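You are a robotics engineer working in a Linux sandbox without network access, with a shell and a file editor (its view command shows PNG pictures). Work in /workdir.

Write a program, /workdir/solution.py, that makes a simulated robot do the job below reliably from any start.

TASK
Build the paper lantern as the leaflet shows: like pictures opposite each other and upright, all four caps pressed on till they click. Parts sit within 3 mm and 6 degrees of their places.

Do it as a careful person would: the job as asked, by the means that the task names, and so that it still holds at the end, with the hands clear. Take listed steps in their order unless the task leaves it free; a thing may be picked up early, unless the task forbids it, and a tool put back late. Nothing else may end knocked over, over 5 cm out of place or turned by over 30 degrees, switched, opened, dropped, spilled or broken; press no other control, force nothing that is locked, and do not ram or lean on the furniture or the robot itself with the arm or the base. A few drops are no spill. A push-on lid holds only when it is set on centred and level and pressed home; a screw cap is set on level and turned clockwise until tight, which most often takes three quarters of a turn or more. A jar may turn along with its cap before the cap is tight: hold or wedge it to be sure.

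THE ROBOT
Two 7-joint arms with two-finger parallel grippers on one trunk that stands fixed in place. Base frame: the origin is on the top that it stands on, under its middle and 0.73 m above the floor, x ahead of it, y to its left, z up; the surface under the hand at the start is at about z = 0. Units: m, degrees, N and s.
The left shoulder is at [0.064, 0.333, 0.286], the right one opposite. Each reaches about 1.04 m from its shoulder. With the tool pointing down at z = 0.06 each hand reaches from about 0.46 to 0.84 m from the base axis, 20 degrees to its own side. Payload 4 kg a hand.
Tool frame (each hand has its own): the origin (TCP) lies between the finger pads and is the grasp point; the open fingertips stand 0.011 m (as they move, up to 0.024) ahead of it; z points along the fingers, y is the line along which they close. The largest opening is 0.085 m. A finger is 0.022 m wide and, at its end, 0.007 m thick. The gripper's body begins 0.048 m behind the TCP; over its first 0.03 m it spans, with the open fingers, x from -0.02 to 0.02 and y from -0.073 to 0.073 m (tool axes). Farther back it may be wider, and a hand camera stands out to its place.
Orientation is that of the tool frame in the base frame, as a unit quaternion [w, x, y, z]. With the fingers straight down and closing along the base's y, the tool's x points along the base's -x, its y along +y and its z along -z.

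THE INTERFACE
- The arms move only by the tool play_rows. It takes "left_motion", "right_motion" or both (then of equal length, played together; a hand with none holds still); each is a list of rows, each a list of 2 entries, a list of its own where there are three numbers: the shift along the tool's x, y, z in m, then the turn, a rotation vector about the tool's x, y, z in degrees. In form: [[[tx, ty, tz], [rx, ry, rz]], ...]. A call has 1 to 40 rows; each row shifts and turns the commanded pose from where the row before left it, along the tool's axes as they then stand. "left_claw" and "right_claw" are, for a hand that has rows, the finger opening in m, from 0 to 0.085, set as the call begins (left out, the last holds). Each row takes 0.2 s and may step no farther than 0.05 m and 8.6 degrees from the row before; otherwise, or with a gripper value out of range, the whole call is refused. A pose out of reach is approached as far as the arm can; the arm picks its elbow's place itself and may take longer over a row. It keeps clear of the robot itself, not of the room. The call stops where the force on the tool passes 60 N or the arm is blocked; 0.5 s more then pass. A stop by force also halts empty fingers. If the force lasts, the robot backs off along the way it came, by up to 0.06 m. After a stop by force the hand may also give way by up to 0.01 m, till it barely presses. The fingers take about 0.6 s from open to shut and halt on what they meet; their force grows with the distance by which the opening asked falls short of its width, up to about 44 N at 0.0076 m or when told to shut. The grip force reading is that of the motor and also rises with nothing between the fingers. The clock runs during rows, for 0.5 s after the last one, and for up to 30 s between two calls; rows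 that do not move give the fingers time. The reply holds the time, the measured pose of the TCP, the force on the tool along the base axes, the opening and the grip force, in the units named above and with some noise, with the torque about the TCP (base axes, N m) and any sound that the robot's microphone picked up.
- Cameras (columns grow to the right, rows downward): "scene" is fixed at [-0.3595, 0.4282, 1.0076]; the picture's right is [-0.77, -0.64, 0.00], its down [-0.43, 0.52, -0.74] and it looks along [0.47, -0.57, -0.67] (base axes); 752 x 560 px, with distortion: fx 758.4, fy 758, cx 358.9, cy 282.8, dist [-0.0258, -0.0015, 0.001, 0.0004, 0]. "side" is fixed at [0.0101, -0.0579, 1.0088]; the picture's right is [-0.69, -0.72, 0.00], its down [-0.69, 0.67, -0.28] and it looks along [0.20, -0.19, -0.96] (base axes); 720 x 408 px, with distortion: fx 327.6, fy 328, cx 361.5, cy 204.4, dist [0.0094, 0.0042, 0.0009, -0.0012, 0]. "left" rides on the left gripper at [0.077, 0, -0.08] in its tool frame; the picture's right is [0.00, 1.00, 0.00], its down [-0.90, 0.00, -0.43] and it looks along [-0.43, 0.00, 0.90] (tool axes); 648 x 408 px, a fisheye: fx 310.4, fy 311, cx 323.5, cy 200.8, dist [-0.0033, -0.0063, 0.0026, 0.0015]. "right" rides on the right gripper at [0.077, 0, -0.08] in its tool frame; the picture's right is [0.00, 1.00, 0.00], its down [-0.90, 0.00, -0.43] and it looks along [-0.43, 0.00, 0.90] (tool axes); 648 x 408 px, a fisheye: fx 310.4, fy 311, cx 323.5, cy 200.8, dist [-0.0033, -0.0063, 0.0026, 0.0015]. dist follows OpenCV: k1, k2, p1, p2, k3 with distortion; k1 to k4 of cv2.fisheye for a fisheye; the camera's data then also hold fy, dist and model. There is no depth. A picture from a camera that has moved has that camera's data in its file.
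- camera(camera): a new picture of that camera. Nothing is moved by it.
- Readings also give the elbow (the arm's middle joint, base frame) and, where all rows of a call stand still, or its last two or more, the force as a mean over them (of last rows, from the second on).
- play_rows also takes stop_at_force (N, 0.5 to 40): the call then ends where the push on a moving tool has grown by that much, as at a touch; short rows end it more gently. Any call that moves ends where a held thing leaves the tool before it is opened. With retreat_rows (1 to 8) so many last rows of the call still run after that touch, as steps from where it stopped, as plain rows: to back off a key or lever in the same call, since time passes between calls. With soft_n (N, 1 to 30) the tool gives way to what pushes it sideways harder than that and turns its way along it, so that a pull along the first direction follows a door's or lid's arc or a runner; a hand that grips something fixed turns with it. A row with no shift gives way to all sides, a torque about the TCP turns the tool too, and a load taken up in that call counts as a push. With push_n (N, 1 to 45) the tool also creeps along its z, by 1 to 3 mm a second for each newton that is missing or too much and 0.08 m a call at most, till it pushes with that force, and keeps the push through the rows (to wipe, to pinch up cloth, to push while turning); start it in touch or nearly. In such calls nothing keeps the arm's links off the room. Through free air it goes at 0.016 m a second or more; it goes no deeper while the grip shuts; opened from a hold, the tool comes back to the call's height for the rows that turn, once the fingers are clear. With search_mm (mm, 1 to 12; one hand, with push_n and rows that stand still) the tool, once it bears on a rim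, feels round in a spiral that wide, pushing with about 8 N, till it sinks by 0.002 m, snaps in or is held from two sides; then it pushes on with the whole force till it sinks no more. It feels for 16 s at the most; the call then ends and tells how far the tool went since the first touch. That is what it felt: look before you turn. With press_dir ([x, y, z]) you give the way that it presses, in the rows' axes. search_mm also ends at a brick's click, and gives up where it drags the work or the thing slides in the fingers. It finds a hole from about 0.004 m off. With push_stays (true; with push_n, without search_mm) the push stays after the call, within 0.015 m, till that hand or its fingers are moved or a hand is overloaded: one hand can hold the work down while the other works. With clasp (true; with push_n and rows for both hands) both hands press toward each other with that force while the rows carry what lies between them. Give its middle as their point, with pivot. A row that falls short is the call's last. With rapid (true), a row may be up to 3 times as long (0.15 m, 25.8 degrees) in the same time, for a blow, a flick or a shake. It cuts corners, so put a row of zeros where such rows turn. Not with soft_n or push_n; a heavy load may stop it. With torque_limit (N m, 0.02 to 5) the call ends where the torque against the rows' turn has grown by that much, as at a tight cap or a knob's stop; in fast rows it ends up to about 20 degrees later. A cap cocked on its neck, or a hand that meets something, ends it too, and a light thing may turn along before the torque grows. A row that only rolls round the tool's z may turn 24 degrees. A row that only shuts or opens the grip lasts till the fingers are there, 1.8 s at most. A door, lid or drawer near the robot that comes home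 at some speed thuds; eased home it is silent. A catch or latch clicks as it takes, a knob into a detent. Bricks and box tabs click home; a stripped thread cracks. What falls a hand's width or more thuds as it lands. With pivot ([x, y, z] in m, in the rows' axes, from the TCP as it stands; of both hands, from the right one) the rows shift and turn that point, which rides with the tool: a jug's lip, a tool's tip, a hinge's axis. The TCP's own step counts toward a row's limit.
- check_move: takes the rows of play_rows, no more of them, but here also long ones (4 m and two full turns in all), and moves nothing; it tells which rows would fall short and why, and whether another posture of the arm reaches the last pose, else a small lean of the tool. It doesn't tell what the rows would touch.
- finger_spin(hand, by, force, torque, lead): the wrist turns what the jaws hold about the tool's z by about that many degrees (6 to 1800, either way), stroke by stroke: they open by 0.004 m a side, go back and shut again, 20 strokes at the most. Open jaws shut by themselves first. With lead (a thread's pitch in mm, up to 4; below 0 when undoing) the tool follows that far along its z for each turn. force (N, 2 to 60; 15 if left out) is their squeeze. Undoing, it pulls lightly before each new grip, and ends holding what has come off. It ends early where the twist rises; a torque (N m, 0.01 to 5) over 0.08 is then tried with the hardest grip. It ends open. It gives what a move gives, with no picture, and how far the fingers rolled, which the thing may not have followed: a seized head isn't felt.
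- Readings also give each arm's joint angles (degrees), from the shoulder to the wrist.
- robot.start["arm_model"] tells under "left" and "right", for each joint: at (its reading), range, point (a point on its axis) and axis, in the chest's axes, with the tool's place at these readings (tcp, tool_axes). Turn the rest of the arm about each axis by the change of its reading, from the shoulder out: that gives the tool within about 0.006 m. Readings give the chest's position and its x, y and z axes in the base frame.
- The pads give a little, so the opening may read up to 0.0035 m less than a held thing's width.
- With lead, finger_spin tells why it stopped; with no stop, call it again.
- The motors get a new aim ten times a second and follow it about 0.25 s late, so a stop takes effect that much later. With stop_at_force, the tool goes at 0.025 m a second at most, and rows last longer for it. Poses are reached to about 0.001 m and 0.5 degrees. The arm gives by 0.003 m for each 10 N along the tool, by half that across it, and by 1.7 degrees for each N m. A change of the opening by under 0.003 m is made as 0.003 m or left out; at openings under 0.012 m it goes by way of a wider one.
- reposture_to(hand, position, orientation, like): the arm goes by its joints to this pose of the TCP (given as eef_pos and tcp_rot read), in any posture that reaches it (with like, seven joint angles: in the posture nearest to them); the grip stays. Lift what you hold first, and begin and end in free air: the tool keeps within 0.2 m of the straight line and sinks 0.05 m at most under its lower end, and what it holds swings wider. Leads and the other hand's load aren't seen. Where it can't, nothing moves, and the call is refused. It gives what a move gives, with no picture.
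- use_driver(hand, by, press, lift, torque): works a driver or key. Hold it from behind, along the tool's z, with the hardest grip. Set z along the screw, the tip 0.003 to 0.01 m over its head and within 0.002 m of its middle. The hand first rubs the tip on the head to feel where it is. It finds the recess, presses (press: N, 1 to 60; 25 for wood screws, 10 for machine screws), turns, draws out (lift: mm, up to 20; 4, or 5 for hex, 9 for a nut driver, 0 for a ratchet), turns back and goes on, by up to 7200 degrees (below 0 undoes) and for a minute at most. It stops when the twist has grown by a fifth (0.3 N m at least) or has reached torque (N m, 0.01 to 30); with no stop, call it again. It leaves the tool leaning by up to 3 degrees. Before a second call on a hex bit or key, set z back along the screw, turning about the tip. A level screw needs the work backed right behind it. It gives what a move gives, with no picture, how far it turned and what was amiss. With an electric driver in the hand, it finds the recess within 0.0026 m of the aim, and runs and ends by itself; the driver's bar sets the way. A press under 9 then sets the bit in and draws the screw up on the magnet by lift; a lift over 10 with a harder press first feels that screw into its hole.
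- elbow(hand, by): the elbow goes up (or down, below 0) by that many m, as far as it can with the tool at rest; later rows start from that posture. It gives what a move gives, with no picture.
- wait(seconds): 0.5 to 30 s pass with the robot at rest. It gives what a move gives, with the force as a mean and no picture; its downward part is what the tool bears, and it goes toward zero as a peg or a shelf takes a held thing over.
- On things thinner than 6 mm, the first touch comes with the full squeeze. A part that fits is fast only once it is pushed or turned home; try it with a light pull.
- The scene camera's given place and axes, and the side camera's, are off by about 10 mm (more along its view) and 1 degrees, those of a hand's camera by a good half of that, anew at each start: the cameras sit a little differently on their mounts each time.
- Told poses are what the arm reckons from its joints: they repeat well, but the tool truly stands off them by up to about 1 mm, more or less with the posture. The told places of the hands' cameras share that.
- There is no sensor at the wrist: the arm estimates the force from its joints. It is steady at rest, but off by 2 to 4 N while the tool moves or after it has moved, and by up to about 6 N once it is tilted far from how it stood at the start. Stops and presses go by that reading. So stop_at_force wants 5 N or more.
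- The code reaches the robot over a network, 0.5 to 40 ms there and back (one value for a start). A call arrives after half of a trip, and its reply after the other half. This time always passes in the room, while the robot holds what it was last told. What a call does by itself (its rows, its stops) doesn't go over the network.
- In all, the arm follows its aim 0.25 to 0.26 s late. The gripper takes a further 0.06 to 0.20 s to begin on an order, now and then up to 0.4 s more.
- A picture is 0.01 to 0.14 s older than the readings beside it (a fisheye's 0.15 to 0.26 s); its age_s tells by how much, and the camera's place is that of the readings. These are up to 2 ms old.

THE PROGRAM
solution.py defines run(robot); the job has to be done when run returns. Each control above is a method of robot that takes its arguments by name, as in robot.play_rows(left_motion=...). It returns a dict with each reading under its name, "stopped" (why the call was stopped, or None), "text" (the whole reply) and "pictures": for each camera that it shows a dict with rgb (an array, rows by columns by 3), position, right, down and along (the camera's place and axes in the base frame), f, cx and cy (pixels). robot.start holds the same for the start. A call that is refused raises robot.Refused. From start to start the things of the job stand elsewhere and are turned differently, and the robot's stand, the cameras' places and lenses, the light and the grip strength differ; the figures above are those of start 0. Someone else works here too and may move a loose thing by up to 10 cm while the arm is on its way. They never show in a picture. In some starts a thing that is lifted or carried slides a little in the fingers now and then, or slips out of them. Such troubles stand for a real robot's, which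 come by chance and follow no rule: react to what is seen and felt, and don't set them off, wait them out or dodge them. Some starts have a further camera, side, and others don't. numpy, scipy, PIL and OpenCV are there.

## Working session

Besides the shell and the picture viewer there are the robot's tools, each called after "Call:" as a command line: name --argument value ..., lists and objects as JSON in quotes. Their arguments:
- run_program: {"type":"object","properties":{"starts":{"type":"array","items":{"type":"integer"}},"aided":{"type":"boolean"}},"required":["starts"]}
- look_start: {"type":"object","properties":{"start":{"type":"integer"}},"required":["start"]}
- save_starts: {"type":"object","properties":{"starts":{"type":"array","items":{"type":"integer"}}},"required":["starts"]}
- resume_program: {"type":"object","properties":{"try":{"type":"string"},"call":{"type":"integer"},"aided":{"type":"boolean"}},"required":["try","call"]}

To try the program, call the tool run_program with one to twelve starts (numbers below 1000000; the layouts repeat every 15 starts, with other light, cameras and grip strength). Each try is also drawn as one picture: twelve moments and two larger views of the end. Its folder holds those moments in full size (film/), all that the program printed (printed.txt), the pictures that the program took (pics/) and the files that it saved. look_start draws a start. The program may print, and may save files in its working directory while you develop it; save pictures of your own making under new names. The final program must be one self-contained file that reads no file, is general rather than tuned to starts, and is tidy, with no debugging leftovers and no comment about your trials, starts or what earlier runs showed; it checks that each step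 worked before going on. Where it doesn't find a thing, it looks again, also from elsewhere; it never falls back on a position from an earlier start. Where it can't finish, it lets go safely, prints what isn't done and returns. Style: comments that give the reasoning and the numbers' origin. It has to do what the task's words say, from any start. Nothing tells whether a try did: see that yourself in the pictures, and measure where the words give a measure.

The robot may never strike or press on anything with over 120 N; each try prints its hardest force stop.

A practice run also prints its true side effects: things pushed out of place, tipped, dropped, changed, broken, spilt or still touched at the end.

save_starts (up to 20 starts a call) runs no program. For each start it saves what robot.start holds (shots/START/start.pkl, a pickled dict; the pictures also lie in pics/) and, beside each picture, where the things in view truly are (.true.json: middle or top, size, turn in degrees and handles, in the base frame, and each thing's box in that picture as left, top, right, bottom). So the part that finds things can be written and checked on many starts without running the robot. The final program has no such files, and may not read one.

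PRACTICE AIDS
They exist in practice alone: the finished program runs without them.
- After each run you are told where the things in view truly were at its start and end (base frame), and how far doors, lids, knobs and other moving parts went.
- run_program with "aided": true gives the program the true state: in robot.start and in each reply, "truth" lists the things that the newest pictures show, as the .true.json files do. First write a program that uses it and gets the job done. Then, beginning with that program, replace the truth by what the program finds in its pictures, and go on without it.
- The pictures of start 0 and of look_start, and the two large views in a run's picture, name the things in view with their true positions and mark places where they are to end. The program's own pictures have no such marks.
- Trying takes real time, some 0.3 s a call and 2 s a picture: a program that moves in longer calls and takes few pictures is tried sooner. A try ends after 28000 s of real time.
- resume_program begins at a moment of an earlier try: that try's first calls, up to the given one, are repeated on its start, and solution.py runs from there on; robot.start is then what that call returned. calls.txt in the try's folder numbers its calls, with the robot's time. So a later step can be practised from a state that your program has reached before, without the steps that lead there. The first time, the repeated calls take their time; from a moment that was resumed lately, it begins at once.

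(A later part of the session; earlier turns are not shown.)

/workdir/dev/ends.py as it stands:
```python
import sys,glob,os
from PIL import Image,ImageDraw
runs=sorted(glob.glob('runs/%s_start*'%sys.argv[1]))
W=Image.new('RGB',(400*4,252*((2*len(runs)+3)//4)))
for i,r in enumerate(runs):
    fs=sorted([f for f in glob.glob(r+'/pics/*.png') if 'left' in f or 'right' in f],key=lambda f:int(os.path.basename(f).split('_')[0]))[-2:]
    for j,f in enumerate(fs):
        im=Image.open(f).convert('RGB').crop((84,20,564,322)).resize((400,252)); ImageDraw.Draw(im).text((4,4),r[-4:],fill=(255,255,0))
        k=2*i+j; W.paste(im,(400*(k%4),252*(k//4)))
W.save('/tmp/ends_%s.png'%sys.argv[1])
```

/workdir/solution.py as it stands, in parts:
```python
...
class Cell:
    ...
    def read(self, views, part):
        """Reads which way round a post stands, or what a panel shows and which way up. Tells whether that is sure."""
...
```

View /tmp/ends_095.png

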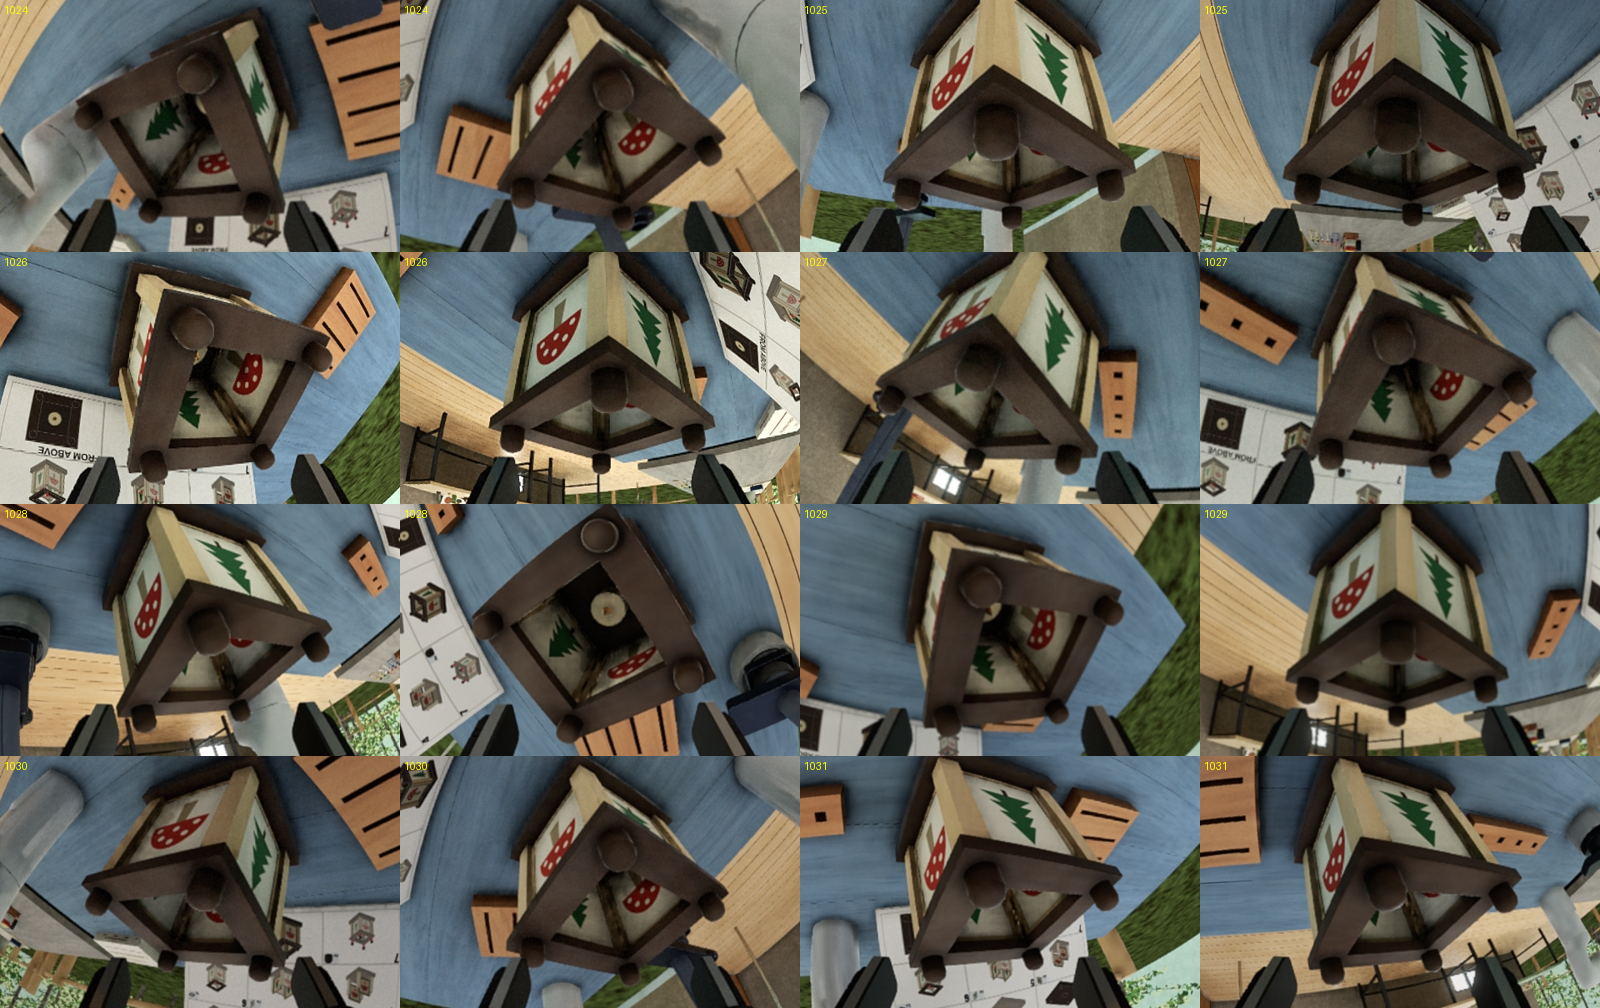

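Call:
run_program --starts '[1032,1033,1034,1035,1036,1037,1038,1039]' --aided false

```text
start 1032: the program ran to its end; ended at 1376 s after 1047 calls; force stops 0; side effects: none; picture: runs/096_start1032/film.png
truly, at the start (base frame, m): lantern base middle [0.365, -0.311, 0.013], turned -145.0 degrees; battery candle middle [0.244, -0.467, 0.036], turned 170.0 degrees; grooved post middle [0.51, -0.366, 0.095], turned -39.0 degrees; grooved post middle [0.549, -0.397, 0.095], turned 51.0 degrees; grooved post middle [0.588, -0.429, 0.095], turned -39.0 degrees; grooved post middle [0.626, -0.461, 0.095], turned -129.0 degrees; toadstool panel middle [0.073, -0.155, 0.071], turned -45.0 degrees; fir panel middle [0.104, -0.123, 0.071], turned -45.0 degrees; toadstool panel middle [0.168, -0.059, 0.071], turned -45.0 degrees; fir panel middle [0.136, -0.091, 0.071], turned -45.0 degrees; crown frame middle [0.497, -0.624, 0.006], turned 58.0 degrees; post cap middle [0.014, -0.235, 0.011], turned -78.0 degrees; post cap middle [0.236, -0.24, 0.011], turned 60.0 degrees; post cap middle [0.189, -0.408, 0.011], turned 144.0 degrees; post cap middle [0.276, -0.557, 0.011], turned 78.0 degrees; paper lantern leaflet middle [0.61, -0.157, 0.133], turned -32.0 degrees
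truly, at the end (base frame, m): lantern base middle [0.365, -0.311, 0.013], turned -145.0 degrees; battery candle middle [0.366, -0.311, 0.052], turned -150.0 degrees; grooved post middle [0.284, -0.297, 0.097], turned -55.0 degrees; grooved post middle [0.351, -0.392, 0.097], turned 35.0 degrees; grooved post middle [0.446, -0.325, 0.097], turned 125.0 degrees; grooved post middle [0.379, -0.23, 0.097], turned -146.0 degrees; toadstool panel middle [0.332, -0.264, 0.091], turned 35.0 degrees; fir panel middle [0.412, -0.278, 0.091], turned 125.0 degrees; toadstool panel middle [0.399, -0.359, 0.091], turned -145.0 degrees; fir panel middle [0.317, -0.345, 0.091], turned -55.0 degrees; crown frame middle [0.365, -0.311, 0.163], turned 125.0 degrees; post cap middle [0.284, -0.297, 0.18], turned -106.0 degrees; post cap middle [0.38, -0.231, 0.182], turned 35.0 degrees; post cap middle [0.446, -0.325, 0.18], turned -155.0 degrees; post cap middle [0.351, -0.392, 0.18], turned 113.0 degrees
Going on after this: the crown slipped out of the right hand
Going on after this: the cap is not where it was
The lantern is built.

start 1033: the program ran to its end; ended at 1218 s after 985 calls; force stops 0; side effects: none; picture: runs/096_start1033/film.png
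truly, at the start (base frame, m): lantern base middle [0.419, -0.026, 0.013], turned -153.0 degrees; battery candle middle [0.648, -0.116, 0.036], turned -33.0 degrees; grooved post middle [0.352, 0.154, 0.095], turned 88.0 degrees; grooved post middle [0.354, 0.204, 0.095], turned 178.0 degrees; grooved post middle [0.355, 0.254, 0.095], turned 88.0 degrees; grooved post middle [0.357, 0.304, 0.095], turned -2.0 degrees; toadstool panel middle [0.572, -0.233, 0.071], turned 95.0 degrees; fir panel middle [0.527, -0.238, 0.071], turned 95.0 degrees; toadstool panel middle [0.438, -0.246, 0.071], turned 95.0 degrees; fir panel middle [0.482, -0.242, 0.071], turned 95.0 degrees; crown frame middle [0.546, 0.299, 0.006], turned -64.0 degrees; post cap middle [0.629, 0.076, 0.011], turned -90.0 degrees; post cap middle [0.561, 0.015, 0.011], turned 172.0 degrees; post cap middle [0.609, 0.03, 0.011], turned -119.0 degrees; post cap middle [0.416, 0.284, 0.011], turned -79.0 degrees; post rack middle [0.354, 0.229, 0.012], turned 88.0 degrees
truly, at the end (base frame, m): lantern base middle [0.419, -0.026, 0.013], turned -153.0 degrees; battery candle middle [0.419, -0.026, 0.052], turned -7.0 degrees; grooved post middle [0.395, -0.104, 0.097], turned 27.0 degrees; grooved post middle [0.444, 0.053, 0.097], turned -152.0 degrees; grooved post middle [0.341, -0.001, 0.097], turned -61.0 degrees; grooved post middle [0.498, -0.05, 0.097], turned 118.0 degrees; toadstool panel middle [0.393, 0.025, 0.091], turned -152.0 degrees; fir panel middle [0.471, 0.001, 0.091], turned 118.0 degrees; toadstool panel middle [0.446, -0.077, 0.091], turned 28.0 degrees; fir panel middle [0.369, -0.053, 0.091], turned 118.0 degrees; crown frame middle [0.419, -0.026, 0.163], turned -152.0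 degrees; post cap middle [0.395, -0.104, 0.18], turned -93.0 degrees; post cap middle [0.498, -0.05, 0.18], turned 171.0 degrees; post cap middle [0.341, -0.001, 0.18], turned -90.0 degrees; post cap middle [0.444, 0.052, 0.18], turned -113.0 degrees
Going on after this: the panel is not where it was
Going on after this: the fingers did not get hold of the crown
The lantern is built.

start 1034: the program ran to its end; ended at 1196 s after 965 calls; force stops 0; side effects: none; picture: runs/096_start1034/film.png
truly, at the start (base frame, m): lantern base middle [0.49, -0.006, 0.013], turned 79.0 degrees; battery candle middle [0.652, -0.142, 0.036], turned -122.0 degrees; grooved post middle [0.435, 0.176, 0.095], turned 103.0 degrees; grooved post middle [0.424, 0.224, 0.095], turned -167.0 degrees; grooved post middle [0.413, 0.273, 0.095], turned 103.0 degrees; grooved post middle [0.401, 0.322, 0.095], turned 13.0 degrees; toadstool panel middle [0.549, -0.211, 0.071], turned 88.0 degrees; fir panel middle [0.504, -0.209, 0.071], turned 88.0 degrees; toadstool panel middle [0.414, -0.206, 0.071], turned 88.0 degrees; fir panel middle [0.459, -0.207, 0.071], turned 88.0 degrees; crown frame middle [0.573, 0.262, 0.006], turned -87.0 degrees; post cap middle [0.637, -0.239, 0.011], turned -95.0 degrees; post cap middle [0.618, 0.032, 0.011], turned 27.0 degrees; post cap middle [0.613, 0.093, 0.011], turned 63.0 degrees; post cap middle [0.357, 0.103, 0.011], turned -14.0 degrees; panel rack middle [0.484, -0.208, 0.014], turned 88.0 degrees
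truly, at the end (base frame, m): lantern base middle [0.49, -0.006, 0.013], turned 79.0 degrees; battery candle middle [0.49, -0.006, 0.052], turned -103.0 degrees; grooved post middle [0.559, 0.039, 0.097], turned 168.0 degrees; grooved post middle [0.445, 0.062, 0.097], turned -102.0 degrees; grooved post middle [0.422, -0.052, 0.097], turned -11.0 degrees; grooved post middle [0.535, -0.075, 0.097], turned 79.0 degrees; toadstool panel middle [0.547, -0.018, 0.091], turned 78.0 degrees; fir panel middle [0.478, -0.063, 0.091], turned 169.0 degrees; toadstool panel middle [0.434, 0.005, 0.091], turned 78.0 degrees; fir panel middle [0.501, 0.05, 0.091], turned 169.0 degrees; crown frame middle [0.49, -0.007, 0.163], turned 169.0 degrees; post cap middle [0.535, -0.075, 0.18], turned -75.0 degrees; post cap middle [0.559, 0.039, 0.18], turned 14.0 degrees; post cap middle [0.445, 0.062, 0.18], turned 52.0 degrees; post cap middle [0.422, -0.052, 0.18], turned -26.0 degrees
Going on after this: the panel is not where it was
The lantern is built.

start 1035: the program ran to its end; ended at 1373 s after 997 calls; force stops 0; side effects: none; picture: runs/096_start1035/film.png
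truly, at the start (base frame, m): lantern base middle [0.272, -0.188, 0.013], turned -66.0 degrees; battery candle middle [0.03, -0.193, 0.036], turned 2.0 degrees; grooved post middle [0.343, -0.397, 0.095], turned -106.0 degrees; grooved post middle [0.329, -0.445, 0.095], turned -16.0 degrees; grooved post middle [0.315, -0.493, 0.095], turned -106.0 degrees; grooved post middle [0.301, -0.541, 0.095], turned 164.0 degrees; toadstool panel middle [0.201, 0.03, 0.071], turned -92.0 degrees; fir panel middle [0.246, 0.029, 0.071], turned -92.0 degrees; toadstool panel middle [0.336, 0.026, 0.071], turned -92.0 degrees; fir panel middle [0.291, 0.027, 0.071], turned -92.0 degrees; crown frame middle [0.062, -0.575, 0.006], turned -9.0 degrees; post cap middle [0.059, -0.069, 0.011], turned -114.0 degrees; post cap middle [0.028, -0.255, 0.011], turned 112.0 degrees; post cap middle [0.17, -0.352, 0.011], turned 143.0 degrees; post cap middle [0.141, -0.434, 0.011], turned -18.0 degrees; paper lantern leaflet middle [0.526, -0.309, 0.133], turned -96.0 degrees
truly, at the end (base frame, m): lantern base middle [0.272, -0.188, 0.013], turned -66.0 degrees; battery candle middle [0.271, -0.188, 0.052], turned 25.0 degrees; grooved post middle [0.243, -0.265, 0.097], turned 25.0 degrees; grooved post middle [0.195, -0.159, 0.097], turned -66.0 degrees; grooved post middle [0.349, -0.217, 0.097], turned 114.0 degrees; grooved post middle [0.301, -0.111, 0.097], turned -156.0 degrees; toadstool panel middle [0.296, -0.241, 0.091], turned -156.0 degrees; fir panel middle [0.219, -0.212, 0.091], turned -66.0 degrees; toadstool panel middle [0.248, -0.136, 0.091], turned -155.0 degrees; fir panel middle [0.325, -0.163, 0.091], turned -66.0 degrees; crown frame middle [0.272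, -0.188, 0.163], turned 25.0 degrees; post cap middle [0.301, -0.111, 0.18], turned -90.0 degrees; post cap middle [0.195, -0.159, 0.18], turned 115.0 degrees; post cap middle [0.349, -0.217, 0.18], turned 166.0 degrees; post cap middle [0.243, -0.265, 0.18], turned 6.0 degrees
Going on after this: the panel is not where it was
Going on after this: the cap is not where it was
Going on after this: no free path for the left hand
The lantern is built.

start 1036: the program ran to its end; ended at 1172 s after 929 calls; force stops 0; side effects: none; picture: runs/096_start1036/film.png
truly, at the start (base frame, m): lantern base middle [0.276, -0.162, 0.013], turned -162.0 degrees; battery candle middle [0.104, -0.151, 0.036], turned -104.0 degrees; grooved post middle [0.331, -0.324, 0.095], turned -106.0 degrees; grooved post middle [0.317, -0.372, 0.095], turned -16.0 degrees; grooved post middle [0.303, -0.42, 0.095], turned -106.0 degrees; grooved post middle [0.289, -0.468, 0.095], turned 164.0 degrees; toadstool panel middle [0.206, 0.139, 0.071], turned -90.0 degrees; fir panel middle [0.251, 0.139, 0.071], turned -90.0 degrees; toadstool panel middle [0.341, 0.139, 0.071], turned -90.0 degrees; fir panel middle [0.296, 0.139, 0.071], turned -90.0 degrees; crown frame middle [0.094, -0.49, 0.006], turned 14.0 degrees; post cap middle [0.126, -0.009, 0.011], turned -177.0 degrees; post cap middle [0.099, 0.167, 0.011], turned 59.0 degrees; post cap middle [0.09, 0.031, 0.011], turned -101.0 degrees; post cap middle [0.049, -0.189, 0.011], turned -118.0 degrees; paper lantern leaflet middle [0.515, -0.074, 0.133], turned -86.0 degrees
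truly, at the end (base frame, m): lantern base middle [0.276, -0.162, 0.013], turned -162.0 degrees; battery candle middle [0.276, -0.162, 0.052], turned -84.0 degrees; grooved post middle [0.203, -0.125, 0.097], turned -72.0 degrees; grooved post middle [0.239, -0.235, 0.097], turned 18.0 degrees; grooved post middle [0.349, -0.2, 0.097], turned 107.0 degrees; grooved post middle [0.314, -0.089, 0.097], turned -162.0 degrees; toadstool panel middle [0.258, -0.107, 0.091], turned -162.0 degrees; fir panel middle [0.332, -0.144, 0.091], turned -72.0 degrees; toadstool panel middle [0.293, -0.217, 0.091], turned -162.0 degrees; fir panel middle [0.221, -0.18, 0.091], turned -72.0 degrees; crown frame middle [0.277, -0.162, 0.163], turned 18.0 degrees; post cap middle [0.349, -0.2, 0.18], turned -158.0 degrees; post cap middle [0.314, -0.089, 0.18], turned 17.0 degrees; post cap middle [0.203, -0.125, 0.18], turned -143.0 degrees; post cap middle [0.239, -0.235, 0.18], turned -97.0 degrees
The lantern is built.

start 1037: the program ran to its end; ended at 1111 s after 880 calls; force stops 0; side effects: none; picture: runs/096_start1037/film.png
truly, at the start (base frame, m): lantern base middle [0.348, 0.228, 0.013], turned 96.0 degrees; battery candle middle [0.283, 0.047, 0.036], turned 121.0 degrees; grooved post middle [0.385, 0.414, 0.095], turned 47.0 degrees; grooved post middle [0.419, 0.451, 0.095], turned 137.0 degrees; grooved post middle [0.453, 0.488, 0.095], turned 47.0 degrees; grooved post middle [0.487, 0.524, 0.095], turned -43.0 degrees; toadstool panel middle [0.211, 0.09, 0.071], turned 53.0 degrees; fir panel middle [0.175, 0.117, 0.071], turned 53.0 degrees; toadstool panel middle [0.104, 0.172, 0.071], turned 53.0 degrees; fir panel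 middle [0.14, 0.145, 0.071], turned 53.0 degrees; crown frame middle [0.712, 0.42, 0.006], turned -63.0 degrees; post cap middle [0.566, 0.173, 0.011], turned 19.0 degrees; post cap middle [0.456, 0.119, 0.011], turned 53.0 degrees; post cap middle [0.443, 0.371, 0.011], turned -121.0 degrees; post cap middle [0.632, 0.243, 0.011], turned -62.0 degrees; paper lantern leaflet middle [0.262, 0.535, 0.133], turned 37.0 degrees
truly, at the end (base frame, m): lantern base middle [0.348, 0.228, 0.013], turned 96.0 degrees; battery candle middle [0.348, 0.227, 0.052], turned 128.0 degrees; grooved post middle [0.412, 0.176, 0.097], turned 96.0 degrees; grooved post middle [0.297, 0.164, 0.097], turned 5.0 degrees; grooved post middle [0.284, 0.28, 0.097], turned -84.0 degrees; grooved post middle [0.4, 0.291, 0.097], turned -173.0 degrees; toadstool panel middle [0.343, 0.285, 0.091], turned 6.0 degrees; fir panel middle [0.407, 0.234, 0.091], turned 96.0 degrees; toadstool panel middle [0.355, 0.17, 0.091], turned 6.0 degrees; fir panel middle [0.291, 0.223, 0.091], turned 96.0 degrees; crown frame middle [0.349, 0.228, 0.163], turned -84.0 degrees; post cap middle [0.284, 0.28, 0.18], turned 25.0 degrees; post cap middle [0.412, 0.176, 0.18], turned 55.0 degrees; post cap middle [0.4, 0.291, 0.18], turned -147.0 degrees; post cap middle [0.297, 0.164, 0.18], turned -86.0 degrees; paper lantern leaflet middle [0.262, 0.535, 0.133], turned 37.0 degrees
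The lantern is built.

start 1038: the program ran to its end; ended at 1459 s after 1158 calls; force stops 0; side effects: none; picture: runs/096_start1038/film.png
truly, at the start (base frame, m): lantern base middle [0.468, 0.015, 0.013], turned 157.0 degrees; battery candle middle [0.621, -0.166, 0.036], turned -122.0 degrees; grooved post middle [0.37, 0.16, 0.095], turned 90.0 degrees; grooved post middle [0.37, 0.21, 0.095], turned -180.0 degrees; grooved post middle [0.37, 0.26, 0.095], turned 90.0 degrees; grooved post middle [0.37, 0.31, 0.095], turned 0.0 degrees; toadstool panel middle [0.506, -0.322, 0.071], turned 57.0 degrees; fir panel middle [0.468, -0.297, 0.071], turned 57.0 degrees; toadstool panel middle [0.393, -0.249, 0.071], turned 57.0 degrees; fir panel middle [0.43, -0.273, 0.071], turned 57.0 degrees; crown frame middle [0.51, 0.35, 0.006], turned 96.0 degrees; post cap middle [0.639, 0.172, 0.011], turned 50.0 degrees; post cap middle [0.618, -0.009, 0.011], turned 107.0 degrees; post cap middle [0.409, -0.129, 0.011], turned -164.0 degrees; post cap middle [0.636, 0.055, 0.011], turned 165.0 degrees; panel rack middle [0.451, -0.286, 0.014], turned 57.0 degrees
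truly, at the end (base frame, m): lantern base middle [0.468, 0.015, 0.013], turned 157.0 degrees; battery candle middle [0.468, 0.015, 0.052], turned -86.0 degrees; grooved post middle [0.391, -0.015, 0.097], turned -23.0 degrees; grooved post middle [0.437, 0.092, 0.097], turned -115.0 degrees; grooved post middle [0.544, 0.046, 0.097], turned 156.0 degrees; grooved post middle [0.498, -0.061, 0.097], turned 67.0 degrees; toadstool panel middle [0.414, 0.039, 0.091], turned 67.0 degrees; fir panel middle [0.49, 0.069, 0.091], turned 157.0 degrees; toadstool panel middle [0.521, -0.008, 0.091], turned 67.0 degrees; fir panel middle [0.444, -0.039, 0.091], turned 156.0 degrees; crown frame middle [0.468, 0.016, 0.163], turned 67.0 degrees; post cap middle [0.437, 0.092, 0.18], turned 29.0 degrees; post cap middle [0.498, -0.061, 0.18], turned 115.0 degrees; post cap middle [0.391, -0.015, 0.18], turned -157.0 degrees; post cap middle [0.545, 0.046, 0.182], turned 172.0 degrees
Going on after this: the left hand did not arrive: stopped in row 5 (right hand): the held thing left the tool; the commanded pose is now the measured one
Going on after this: the panel slipped out of the right hand
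Going on after this: every way with the panel has failed once
Going on after this: the panel had to be stood up
Going on after this: the panel slipped out of the right hand
The lantern is built.

start 1039: the program ran to its end; ended at 1398 s after 1049 calls; force stops 0; side effects: none; picture: runs/096_start1039/film.png
truly, at the start (base frame, m): lantern base middle [0.105, -0.169, 0.013], turned -96.0 degrees; battery candle middle [-0.049, -0.154, 0.036], turned 4.0 degrees; grooved post middle [0.178, -0.407, 0.095], turned -61.0 degrees; grooved post middle [0.202, -0.451, 0.095], turned 29.0 degrees; grooved post middle [0.226, -0.495, 0.095], turned -61.0 degrees; grooved post middle [0.25, -0.538, 0.095], turned -151.0 degrees; toadstool panel middle [0.098, 0.025, 0.071], turned -92.0 degrees; fir panel middle [0.143, 0.023, 0.071], turned -92.0 degrees; toadstool panel middle [0.233, 0.02, 0.071], turned -92.0 degrees; fir panel middle [0.188, 0.022, 0.071], turned -92.0 degrees; crown frame middle [0.032, -0.529, 0.006], turned 106.0 degrees; post cap middle [-0.027, -0.314, 0.011], turned -84.0 degrees; post cap middle [0.26, -0.26, 0.011], turned 152.0 degrees; post cap middle [0.247, -0.12, 0.011], turned 151.0 degrees; post cap middle [-0.108, -0.333, 0.011], turned -5.0 degrees; paper lantern leaflet middle [0.407, -0.204, 0.133], turned -90.0 degrees
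truly, at the end (base frame, m): lantern base middle [0.105, -0.169, 0.013], turned -96.0 degrees; battery candle middle [0.105, -0.169, 0.052], turned 28.0 degrees; grooved post middle [0.041, -0.221, 0.097], turned -6.0 degrees; grooved post middle [0.169, -0.117, 0.097], turned 174.0 degrees; grooved post middle [0.157, -0.233, 0.097], turned 84.0 degrees; grooved post middle [0.054, -0.105, 0.097], turned -96.0 degrees; toadstool panel middle [0.048, -0.163, 0.091], turned -96.0 degrees; fir panel middle [0.111, -0.111, 0.091], turned 174.0 degrees; toadstool panel middle [0.163, -0.175, 0.091], turned -96.0 degrees; fir panel middle [0.099, -0.227, 0.091], turned 174.0 degrees; crown frame middle [0.105, -0.169, 0.163], turned -96.0 degrees; post cap middle [0.041, -0.221, 0.18], turned -61.0 degrees; post cap middle [0.156, -0.233, 0.182], turned 145.0 degrees; post cap middle [0.169, -0.117, 0.18], turned 144.0 degrees; post cap middle [0.054, -0.105, 0.18], turned -71.0 degrees
Going on after this: the left arm cannot bring the panel to its place that way
Going on after this: the panel is not where it was
Going on after this: the crown slipped out of the right hand
The lantern is built.
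```

```bash
cd /workdir && python dev/ends.py 096; grep -n "click\|MOVE.*cap" runs/092_start3019/printed.txt | cut -c1-150; grep "press" runs/092_start3019/log.txt | grep -v "travel\|reposture\|straight" | awk '{print}' | sed 's/command<_dropping<//' | cut -c1-130 | grep "0\.15[0-9]*, -0\.23"
```

```text
512:MOVE [1309] t=2023 right cap [-0.027 -0.314  0.   ] to base cost 96 lean 45/45 cpu 3.1
520:MOVE [1365] t=2079 right cap [-0.107 -0.333  0.   ] to base cost 75 lean 30/30 cpu 4.5
528:MOVE [1418] t=2137 left cap [ 0.248 -0.119  0.   ] to base cost 30 lean 15/15 cpu 1.1
537:MOVE [1475] t=2209 left cap [ 0.261 -0.26   0.   ] to base cost 0 lean 0/0 cpu 0.6
1524 2253.2 l press 3 [0. 0. 0.]  -> [0.1554, -0.2321, 0.222] lean 11.8 yaw -90.5 F [1.1, -0.4, 0.2] op 0.0 22.4 q [61, 45, -29, 6
1525 2254.4 l press 3 [-0.1 -0.7  2.9]  -> [0.1551, -0.2317, 0.2196] lean 11.7 yaw -90.0 F [1.4, -1.3, 0.6] op 0.0 22.3 q [61, 45,
1526 2255.5 l press 3 [ 0.3 -0.9  2.9]  -> [0.1552, -0.2321, 0.2167] lean 12.0 yaw -90.5 F [1.1, -1.1, 1.1] op 0.0 23.2 q [61, 45,
1527 2256.6 l press 3 [-0.1 -0.9  2.9]  -> [0.1557, -0.2323, 0.2166] lean 11.7 yaw -90.0 F [1.0, -1.5, 4.8] op 0.0 22.7 q [61, 45,
1528 2257.8 l press 3 [-0.3 -0.4  3. ]  -> [0.1551, -0.2324, 0.2165] lean 11.5 yaw -89.9 F [1.7, -1.2, 9.1] op 0.0 23.2 q [61, 45,
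1529 2258.9 l press 3 [-0.4 -0.9  2.9]  -> [0.1554, -0.2328, 0.2166] lean 11.7 yaw -90.4 F [1.2, -0.5, 13.4] op 0.0 23.0 q [61, 45
1530 2260.0 l press 3 [-0.8 -0.6  2.9]  -> [0.1556, -0.2326, 0.2165] lean 11.6 yaw -90.4 F [1.2, -1.1, 17.3] op 0.0 22.2 q [61, 45
1531 2261.2 l press 3 [-0.6 -0.4  3. ]  -> [0.1554, -0.2324, 0.2163] lean 11.6 yaw -90.4 F [1.6, -1.2, 21.4] op 0.0 21.6 q [61, 45
1532 2262.3 l press 3 [-0.4 -0.6  2.9]  -> [0.1556, -0.2328, 0.2162] lean 11.9 yaw -90.4 F [2.5, -1.0, 26.0] op 0.0 22.9 q [61, 45
11:Run 009 (8 starts layout 13, aided, blind): grip strength 24-43 N; start 58: candle moved 9cm by someone + crown left the tool on lift; start 13: cap ended 22cm off. Cap NOT home = centre z .182 (home .180): weak grip lets cap ride up, fingertips bear on crown. truth in replies is live.
```

View /tmp/ends_096.png

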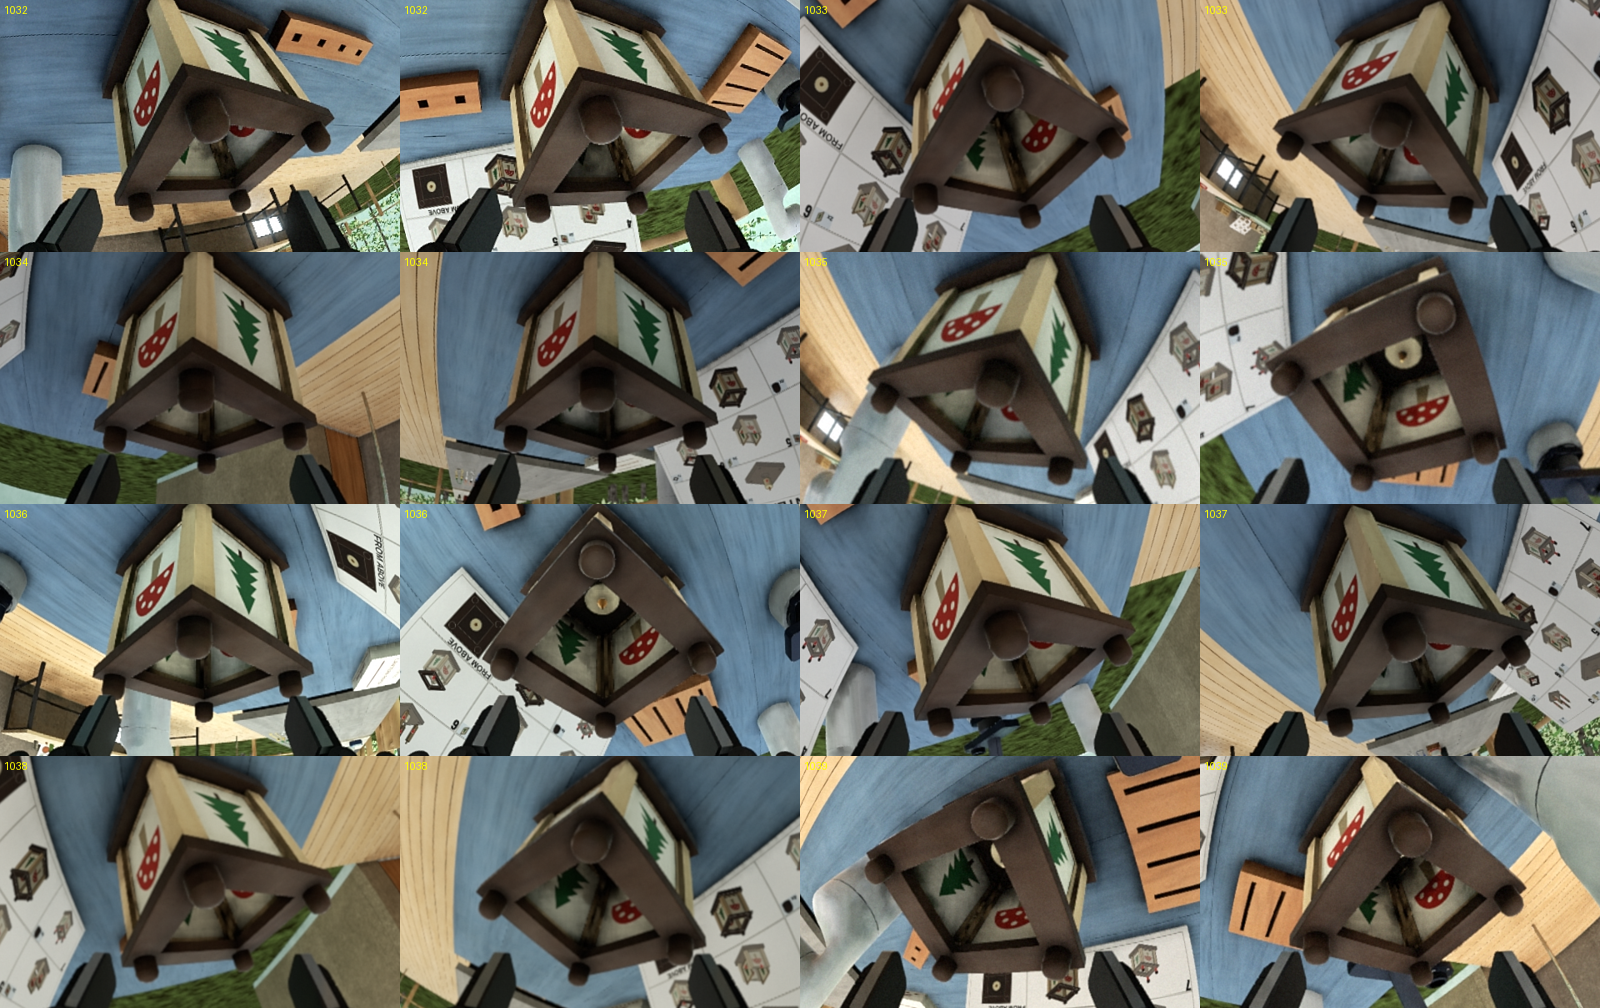

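```bash
cd /workdir && sed -n '512,560p' runs/092_start3019/printed.txt | grep -v "^END\|fit_held\|fetch" | cut -c1-170; awk '$1>=1380 && $1<=1416' runs/092_start3019/log.txt | sed 's/command<_dropping<//' | cut -c1-140 | tail -22; grep -n "clicks" src/60_cell.py; grep -n "'cap'" src/10_things.py src/40_plans.py
```

```text
MOVE [1309] t=2023 right cap [-0.027 -0.314  0.   ] to base cost 96 lean 45/45 cpu 3.1
    [1332] look_at_held base(11) 0.57 by [-0.2 -0.5  0. ] 0.2 err [0.5 0.4 0.1] 0.0 t0 
    [1349] check_part base(12) 0.73 by [-0.1  0.3  0. ] 0.1 err [0.5 0.8 0.1] -0.0 t0 
    [1349] check_part cap(1) 0.75 by [-0.  -0.2 -0. ] 30.0 err [ 0.7  0.  -2. ] -0.0 t0 
  [1362] t=2075.1 play_rows  ['heard: snap'] [0.0423, -0.2224, 0.2153] F [1.3, -3.5, 18.0] 0.0 22.0
MOVE [1365] t=2079 right cap [-0.107 -0.333  0.   ] to base cost 75 lean 30/30 cpu 4.5
    [1387] look_at_held base(12) 0.70 by [ 0.6 -0.2  0. ] 0.2 err [1.  0.6 0.1] -0.2 t0 
    [1402] check_part base(13) 0.82 by [-0.6  0.4  0. ] 0.2 err [0.5 1.  0.1] -0.0 t0 
    [1402] check_part cap(1) 0.81 by [0.1 0.  1.5] 0.1 err [-0.   0.8 -0.5] -0.0 t0 
  [1415] t=2133.4 play_rows  ['heard: snap'] [0.0534, -0.1035, 0.215] F [0.3, -2.9, 15.5] 0.0 18.2
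MOVE [1418] t=2137 left cap [ 0.248 -0.119  0.   ] to base cost 30 lean 15/15 cpu 1.1
  [1428] t=2163.3 elbow  ['left hand out of reach, approached as far as the arm can: row 1'] [0.2575, -0.1341, 0.0814] F [2.3, -0.8, -0.4] 0.0435 0.0
    [1446] look_at_held base(13) 0.55 by [-0.9 -0.5  0. ] 0.0 err [-0.4  0.5  0.1] 0.0 t0 
    [1461] check_part base(14) 0.70 by [ 0.7 -0.3  0. ] 0.4 err [0.2 0.3 0.1] -0.3 t0 
    [1461] check_part cap(1) 0.57 by [0.2 0.2 0. ] 0.0 err [ 0.5 -0.3 -2. ] -0.3 t0 
  [1472] t=2205.6 play_rows  ['heard: snap'] [0.1694, -0.1178, 0.2151] F [2.4, 0.0, 15.5] 0.0 17.6
MOVE [1475] t=2209 left cap [ 0.261 -0.26   0.   ] to base cost 0 lean 0/0 cpu 0.6
    [1498] look_at_held base(14) 0.83 by [-0.4  0.   0. ] 0.1 err [-0.2  0.3  0.1] -0.2 t0 
    [1515] check_part base(15) 0.72 by [0.9 0.6 0. ] 0.1 err [0.7 0.9 0.1] -0.1 t0 
    [1515] check_part cap(1) 0.82 by [-0.  0.  0.] 0.0 err [ 1.2  1.1 -2. ] -0.1 t0 
  [1526] t=2255.5 play_rows  ['heard: snap'] [0.1552, -0.2321, 0.2167] F [1.1, -1.1, 1.1] 0.0 23.2
The lantern is built.
1391 2110.3 r straight 1 [ 0.5 -0.1  0.2]  -> [0.0587, -0.0991, 0.2203] lean 30.1 yaw 54.0 F [1.4, -2.7, 2.3] op 0.0218 28.0 q [94, 18, 24, 
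1392 2111.0 r straight 1 [ 0.4 -0.1  0.1]  -> [0.0588, -0.0976, 0.2193] lean 29.6 yaw 53.9 F [0.5, -3.1, 3.1] op 0.0218 27.5 q [95, 18, 24, 
1393 2111.8 r straight 1 [-1.2  0.7 -0.2]  -> [0.0587, -0.0994, 0.2201] lean 30.1 yaw 53.6 F [0.3, -2.8, 2.8] op 0.0218 28.2 q [94, 18, 24, 
1394 2113.3 r feel 5 [10.5 -0.3 17.1]  -> [0.0585, -0.0991, 0.2002] lean 29.8 yaw 53.9 F [2.0, -2.8, 4.8] op 0.0218 26.8 q [94, 20, 24, 115,
1395 2114.6 r set_fingers 2 [0. 0. 0.] 0.036 -> [0.0585, -0.0992, 0.2002] lean 29.7 yaw 53.8 F [2.0, -2.7, 4.9] op 0.0357 0.0 q [94, 20, 24,
1396 2115.8 r straight 3 [  0.   0. -55.]  -> [0.0748, -0.0765, 0.2483] lean 29.7 yaw 53.8 F [1.6, -3.4, 2.6] op 0.0357 0.0 q [92, 18, 24, 1
1397 2116.5 r steady_look 1 [0. 0. 0.]  -> [0.0747, -0.0765, 0.2479] lean 29.7 yaw 53.8 F [1.6, -3.4, 2.6] op 0.0357 0.0 q [92, 18, 24, 106,
1400 2119.2 r travel 10 [ -1.8 -31.3 -72.6] 0.085 -> [0.0549, -0.0435, 0.3177] lean 23.8 yaw 122.3 F [0.5, -2.9, 2.5] op 0.0853 0.2 q [98, 1
1401 2119.9 r steady_look 1 [0. 0. 0.]  -> [0.055, -0.0436, 0.3177] lean 23.9 yaw 122.2 F [0.5, -2.9, 2.5] op 0.0853 0.0 q [98, 15, 9, 92, -
1404 2122.6 r travel 6 [-37.5 -11.3  88.6] 0.0 -> [0.0541, -0.1049, 0.2407] lean 0.1 yaw 90.4 F [1.0, -1.0, 1.9] op 0.0 22.6 q [99, -7, 7, 1
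1405 2123.7 r press 3 [0. 0. 0.] 0.0 -> [0.054, -0.1047, 0.2407] lean 0.1 yaw 90.5 F [1.0, -1.0, 1.8] op 0.0 22.7 q [99, -7, 7, 126, 1, 61, 
1406 2124.5 r straight 1 [ 0.4 -0.2  8.8]  -> [0.0539, -0.1049, 0.2311] lean 0.3 yaw 89.8 F [0.1, -1.9, 2.1] op 0.0 22.5 q [99, -6, 7, 127, 
1407 2125.2 r straight 1 [ 0.6 -0.1 -0.8]  -> [0.0532, -0.1041, 0.2326] lean 0.3 yaw 90.5 F [0.6, -2.5, 2.3] op 0.0 22.3 q [99, -6, 7, 127, 
1408 2125.9 r straight 1 [-0.2  0.6  0.7]  -> [0.0541, -0.1032, 0.2325] lean 0.3 yaw 90.4 F [0.6, -2.5, 2.9] op 0.0 22.5 q [99, -6, 7, 127, 
1409 2126.7 r straight 1 [-1.1 -0.3  0.6]  -> [0.0539, -0.105, 0.2315] lean 0.5 yaw 90.4 F [1.1, -1.7, 2.8] op 0.0 23.0 q [99, -7, 7, 128, 1
1410 2127.8 r feel 3 [ 0.7 -0.1 10.6]  -> [0.0536, -0.1048, 0.2207] lean 0.3 yaw 90.4 F [0.1, -1.4, 2.3] op 0.0 22.8 q [99, -5, 7, 129, 1, 5
1411 2128.9 r press 3 [0. 0. 0.]  -> [0.0536, -0.1045, 0.221] lean 0.1 yaw 90.5 F [0.2, -1.5, 2.4] op 0.0 22.7 q [99, -5, 7, 129, 1, 56, -2]
1412 2130.1 r press 3 [0.2 0.2 3. ]  -> [0.0544, -0.1039, 0.2179] lean 0.3 yaw 90.5 F [0.6, -2.3, 2.0] op 0.0 22.4 q [99, -5, 7, 129, 1, 56,
1413 2131.2 r press 3 [-0.4 -0.6  3. ]  -> [0.0536, -0.1042, 0.2161] lean 0.1 yaw 90.5 F [1.3, -2.6, 4.9] op 0.0 18.1 q [99, -4, 7, 129, 0, 
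1414 2132.3 r press 3 [-0.1  0.2  3. ]  -> [0.0539, -0.1037, 0.2158] lean 0.2 yaw 90.5 F [0.0, -2.6, 12.5] op 0.0 18.0 q [99, -4, 7, 129, 0,
1415 2133.4 r press 3 [-0.6 -0.1  3. ]  -> [0.0534, -0.1035, 0.215] lean 0.3 yaw 90.5 F [0.3, -2.9, 15.5] op 0.0 18.2 q [99, -4, 7, 130, 0, 
1416 2134.6 r press 3 [-0.8  0.4  3. ]  -> [0.0538, -0.1037, 0.2149] lean 0.2 yaw 90.5 F [-0.9, -2.1, 22.6] op 0.0 18.1 q [99, -4, 7, 130, 1
79:        self.clicks = 0         # how many have been heard
86:        self.clicks += any(line.startswith('heard') and ('snap' in line or 'click' in line)
src/10_things.py:183:    'cap': [lathe([(0.011, 0), (0.011, 0.013), (0.0095, 0.0175), (0.006, 0.0207), (0.001, CAP_HEIGHT)],
src/10_things.py:222:        'cap': ([shift(x, y, CROWN_SEAT + CROWN_THICK) for x, y in CORNERS], PIN - CROWN_THICK),
src/40_plans.py:40:    'cap': Handling(0.022, on_axis(0.008), [], ROUND, 0.055, 0.008, 8, ROUND, [DROPPED, DROPPED @ LYING]),
src/40_plans.py:69:    rest = shift(z=-thing.lowest) @ thing.pose if thing.kind == 'cap' else thing.laid_flat(thing.pose)
```

```bash
cd /workdir && md5sum solution.py dev/solution_v5.py && python -c "import ast;ast.parse(open('solution.py').read());print('parses')" && wc -l solution.py && grep -nE "open\(|np\.load|imread|pickle|truth" solution.py | head
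```

```text
6d32616c4a8086cc6b70480eae412b0b  solution.py
6d32616c4a8086cc6b70480eae412b0b  dev/solution_v5.py
parses
2835 solution.py
```

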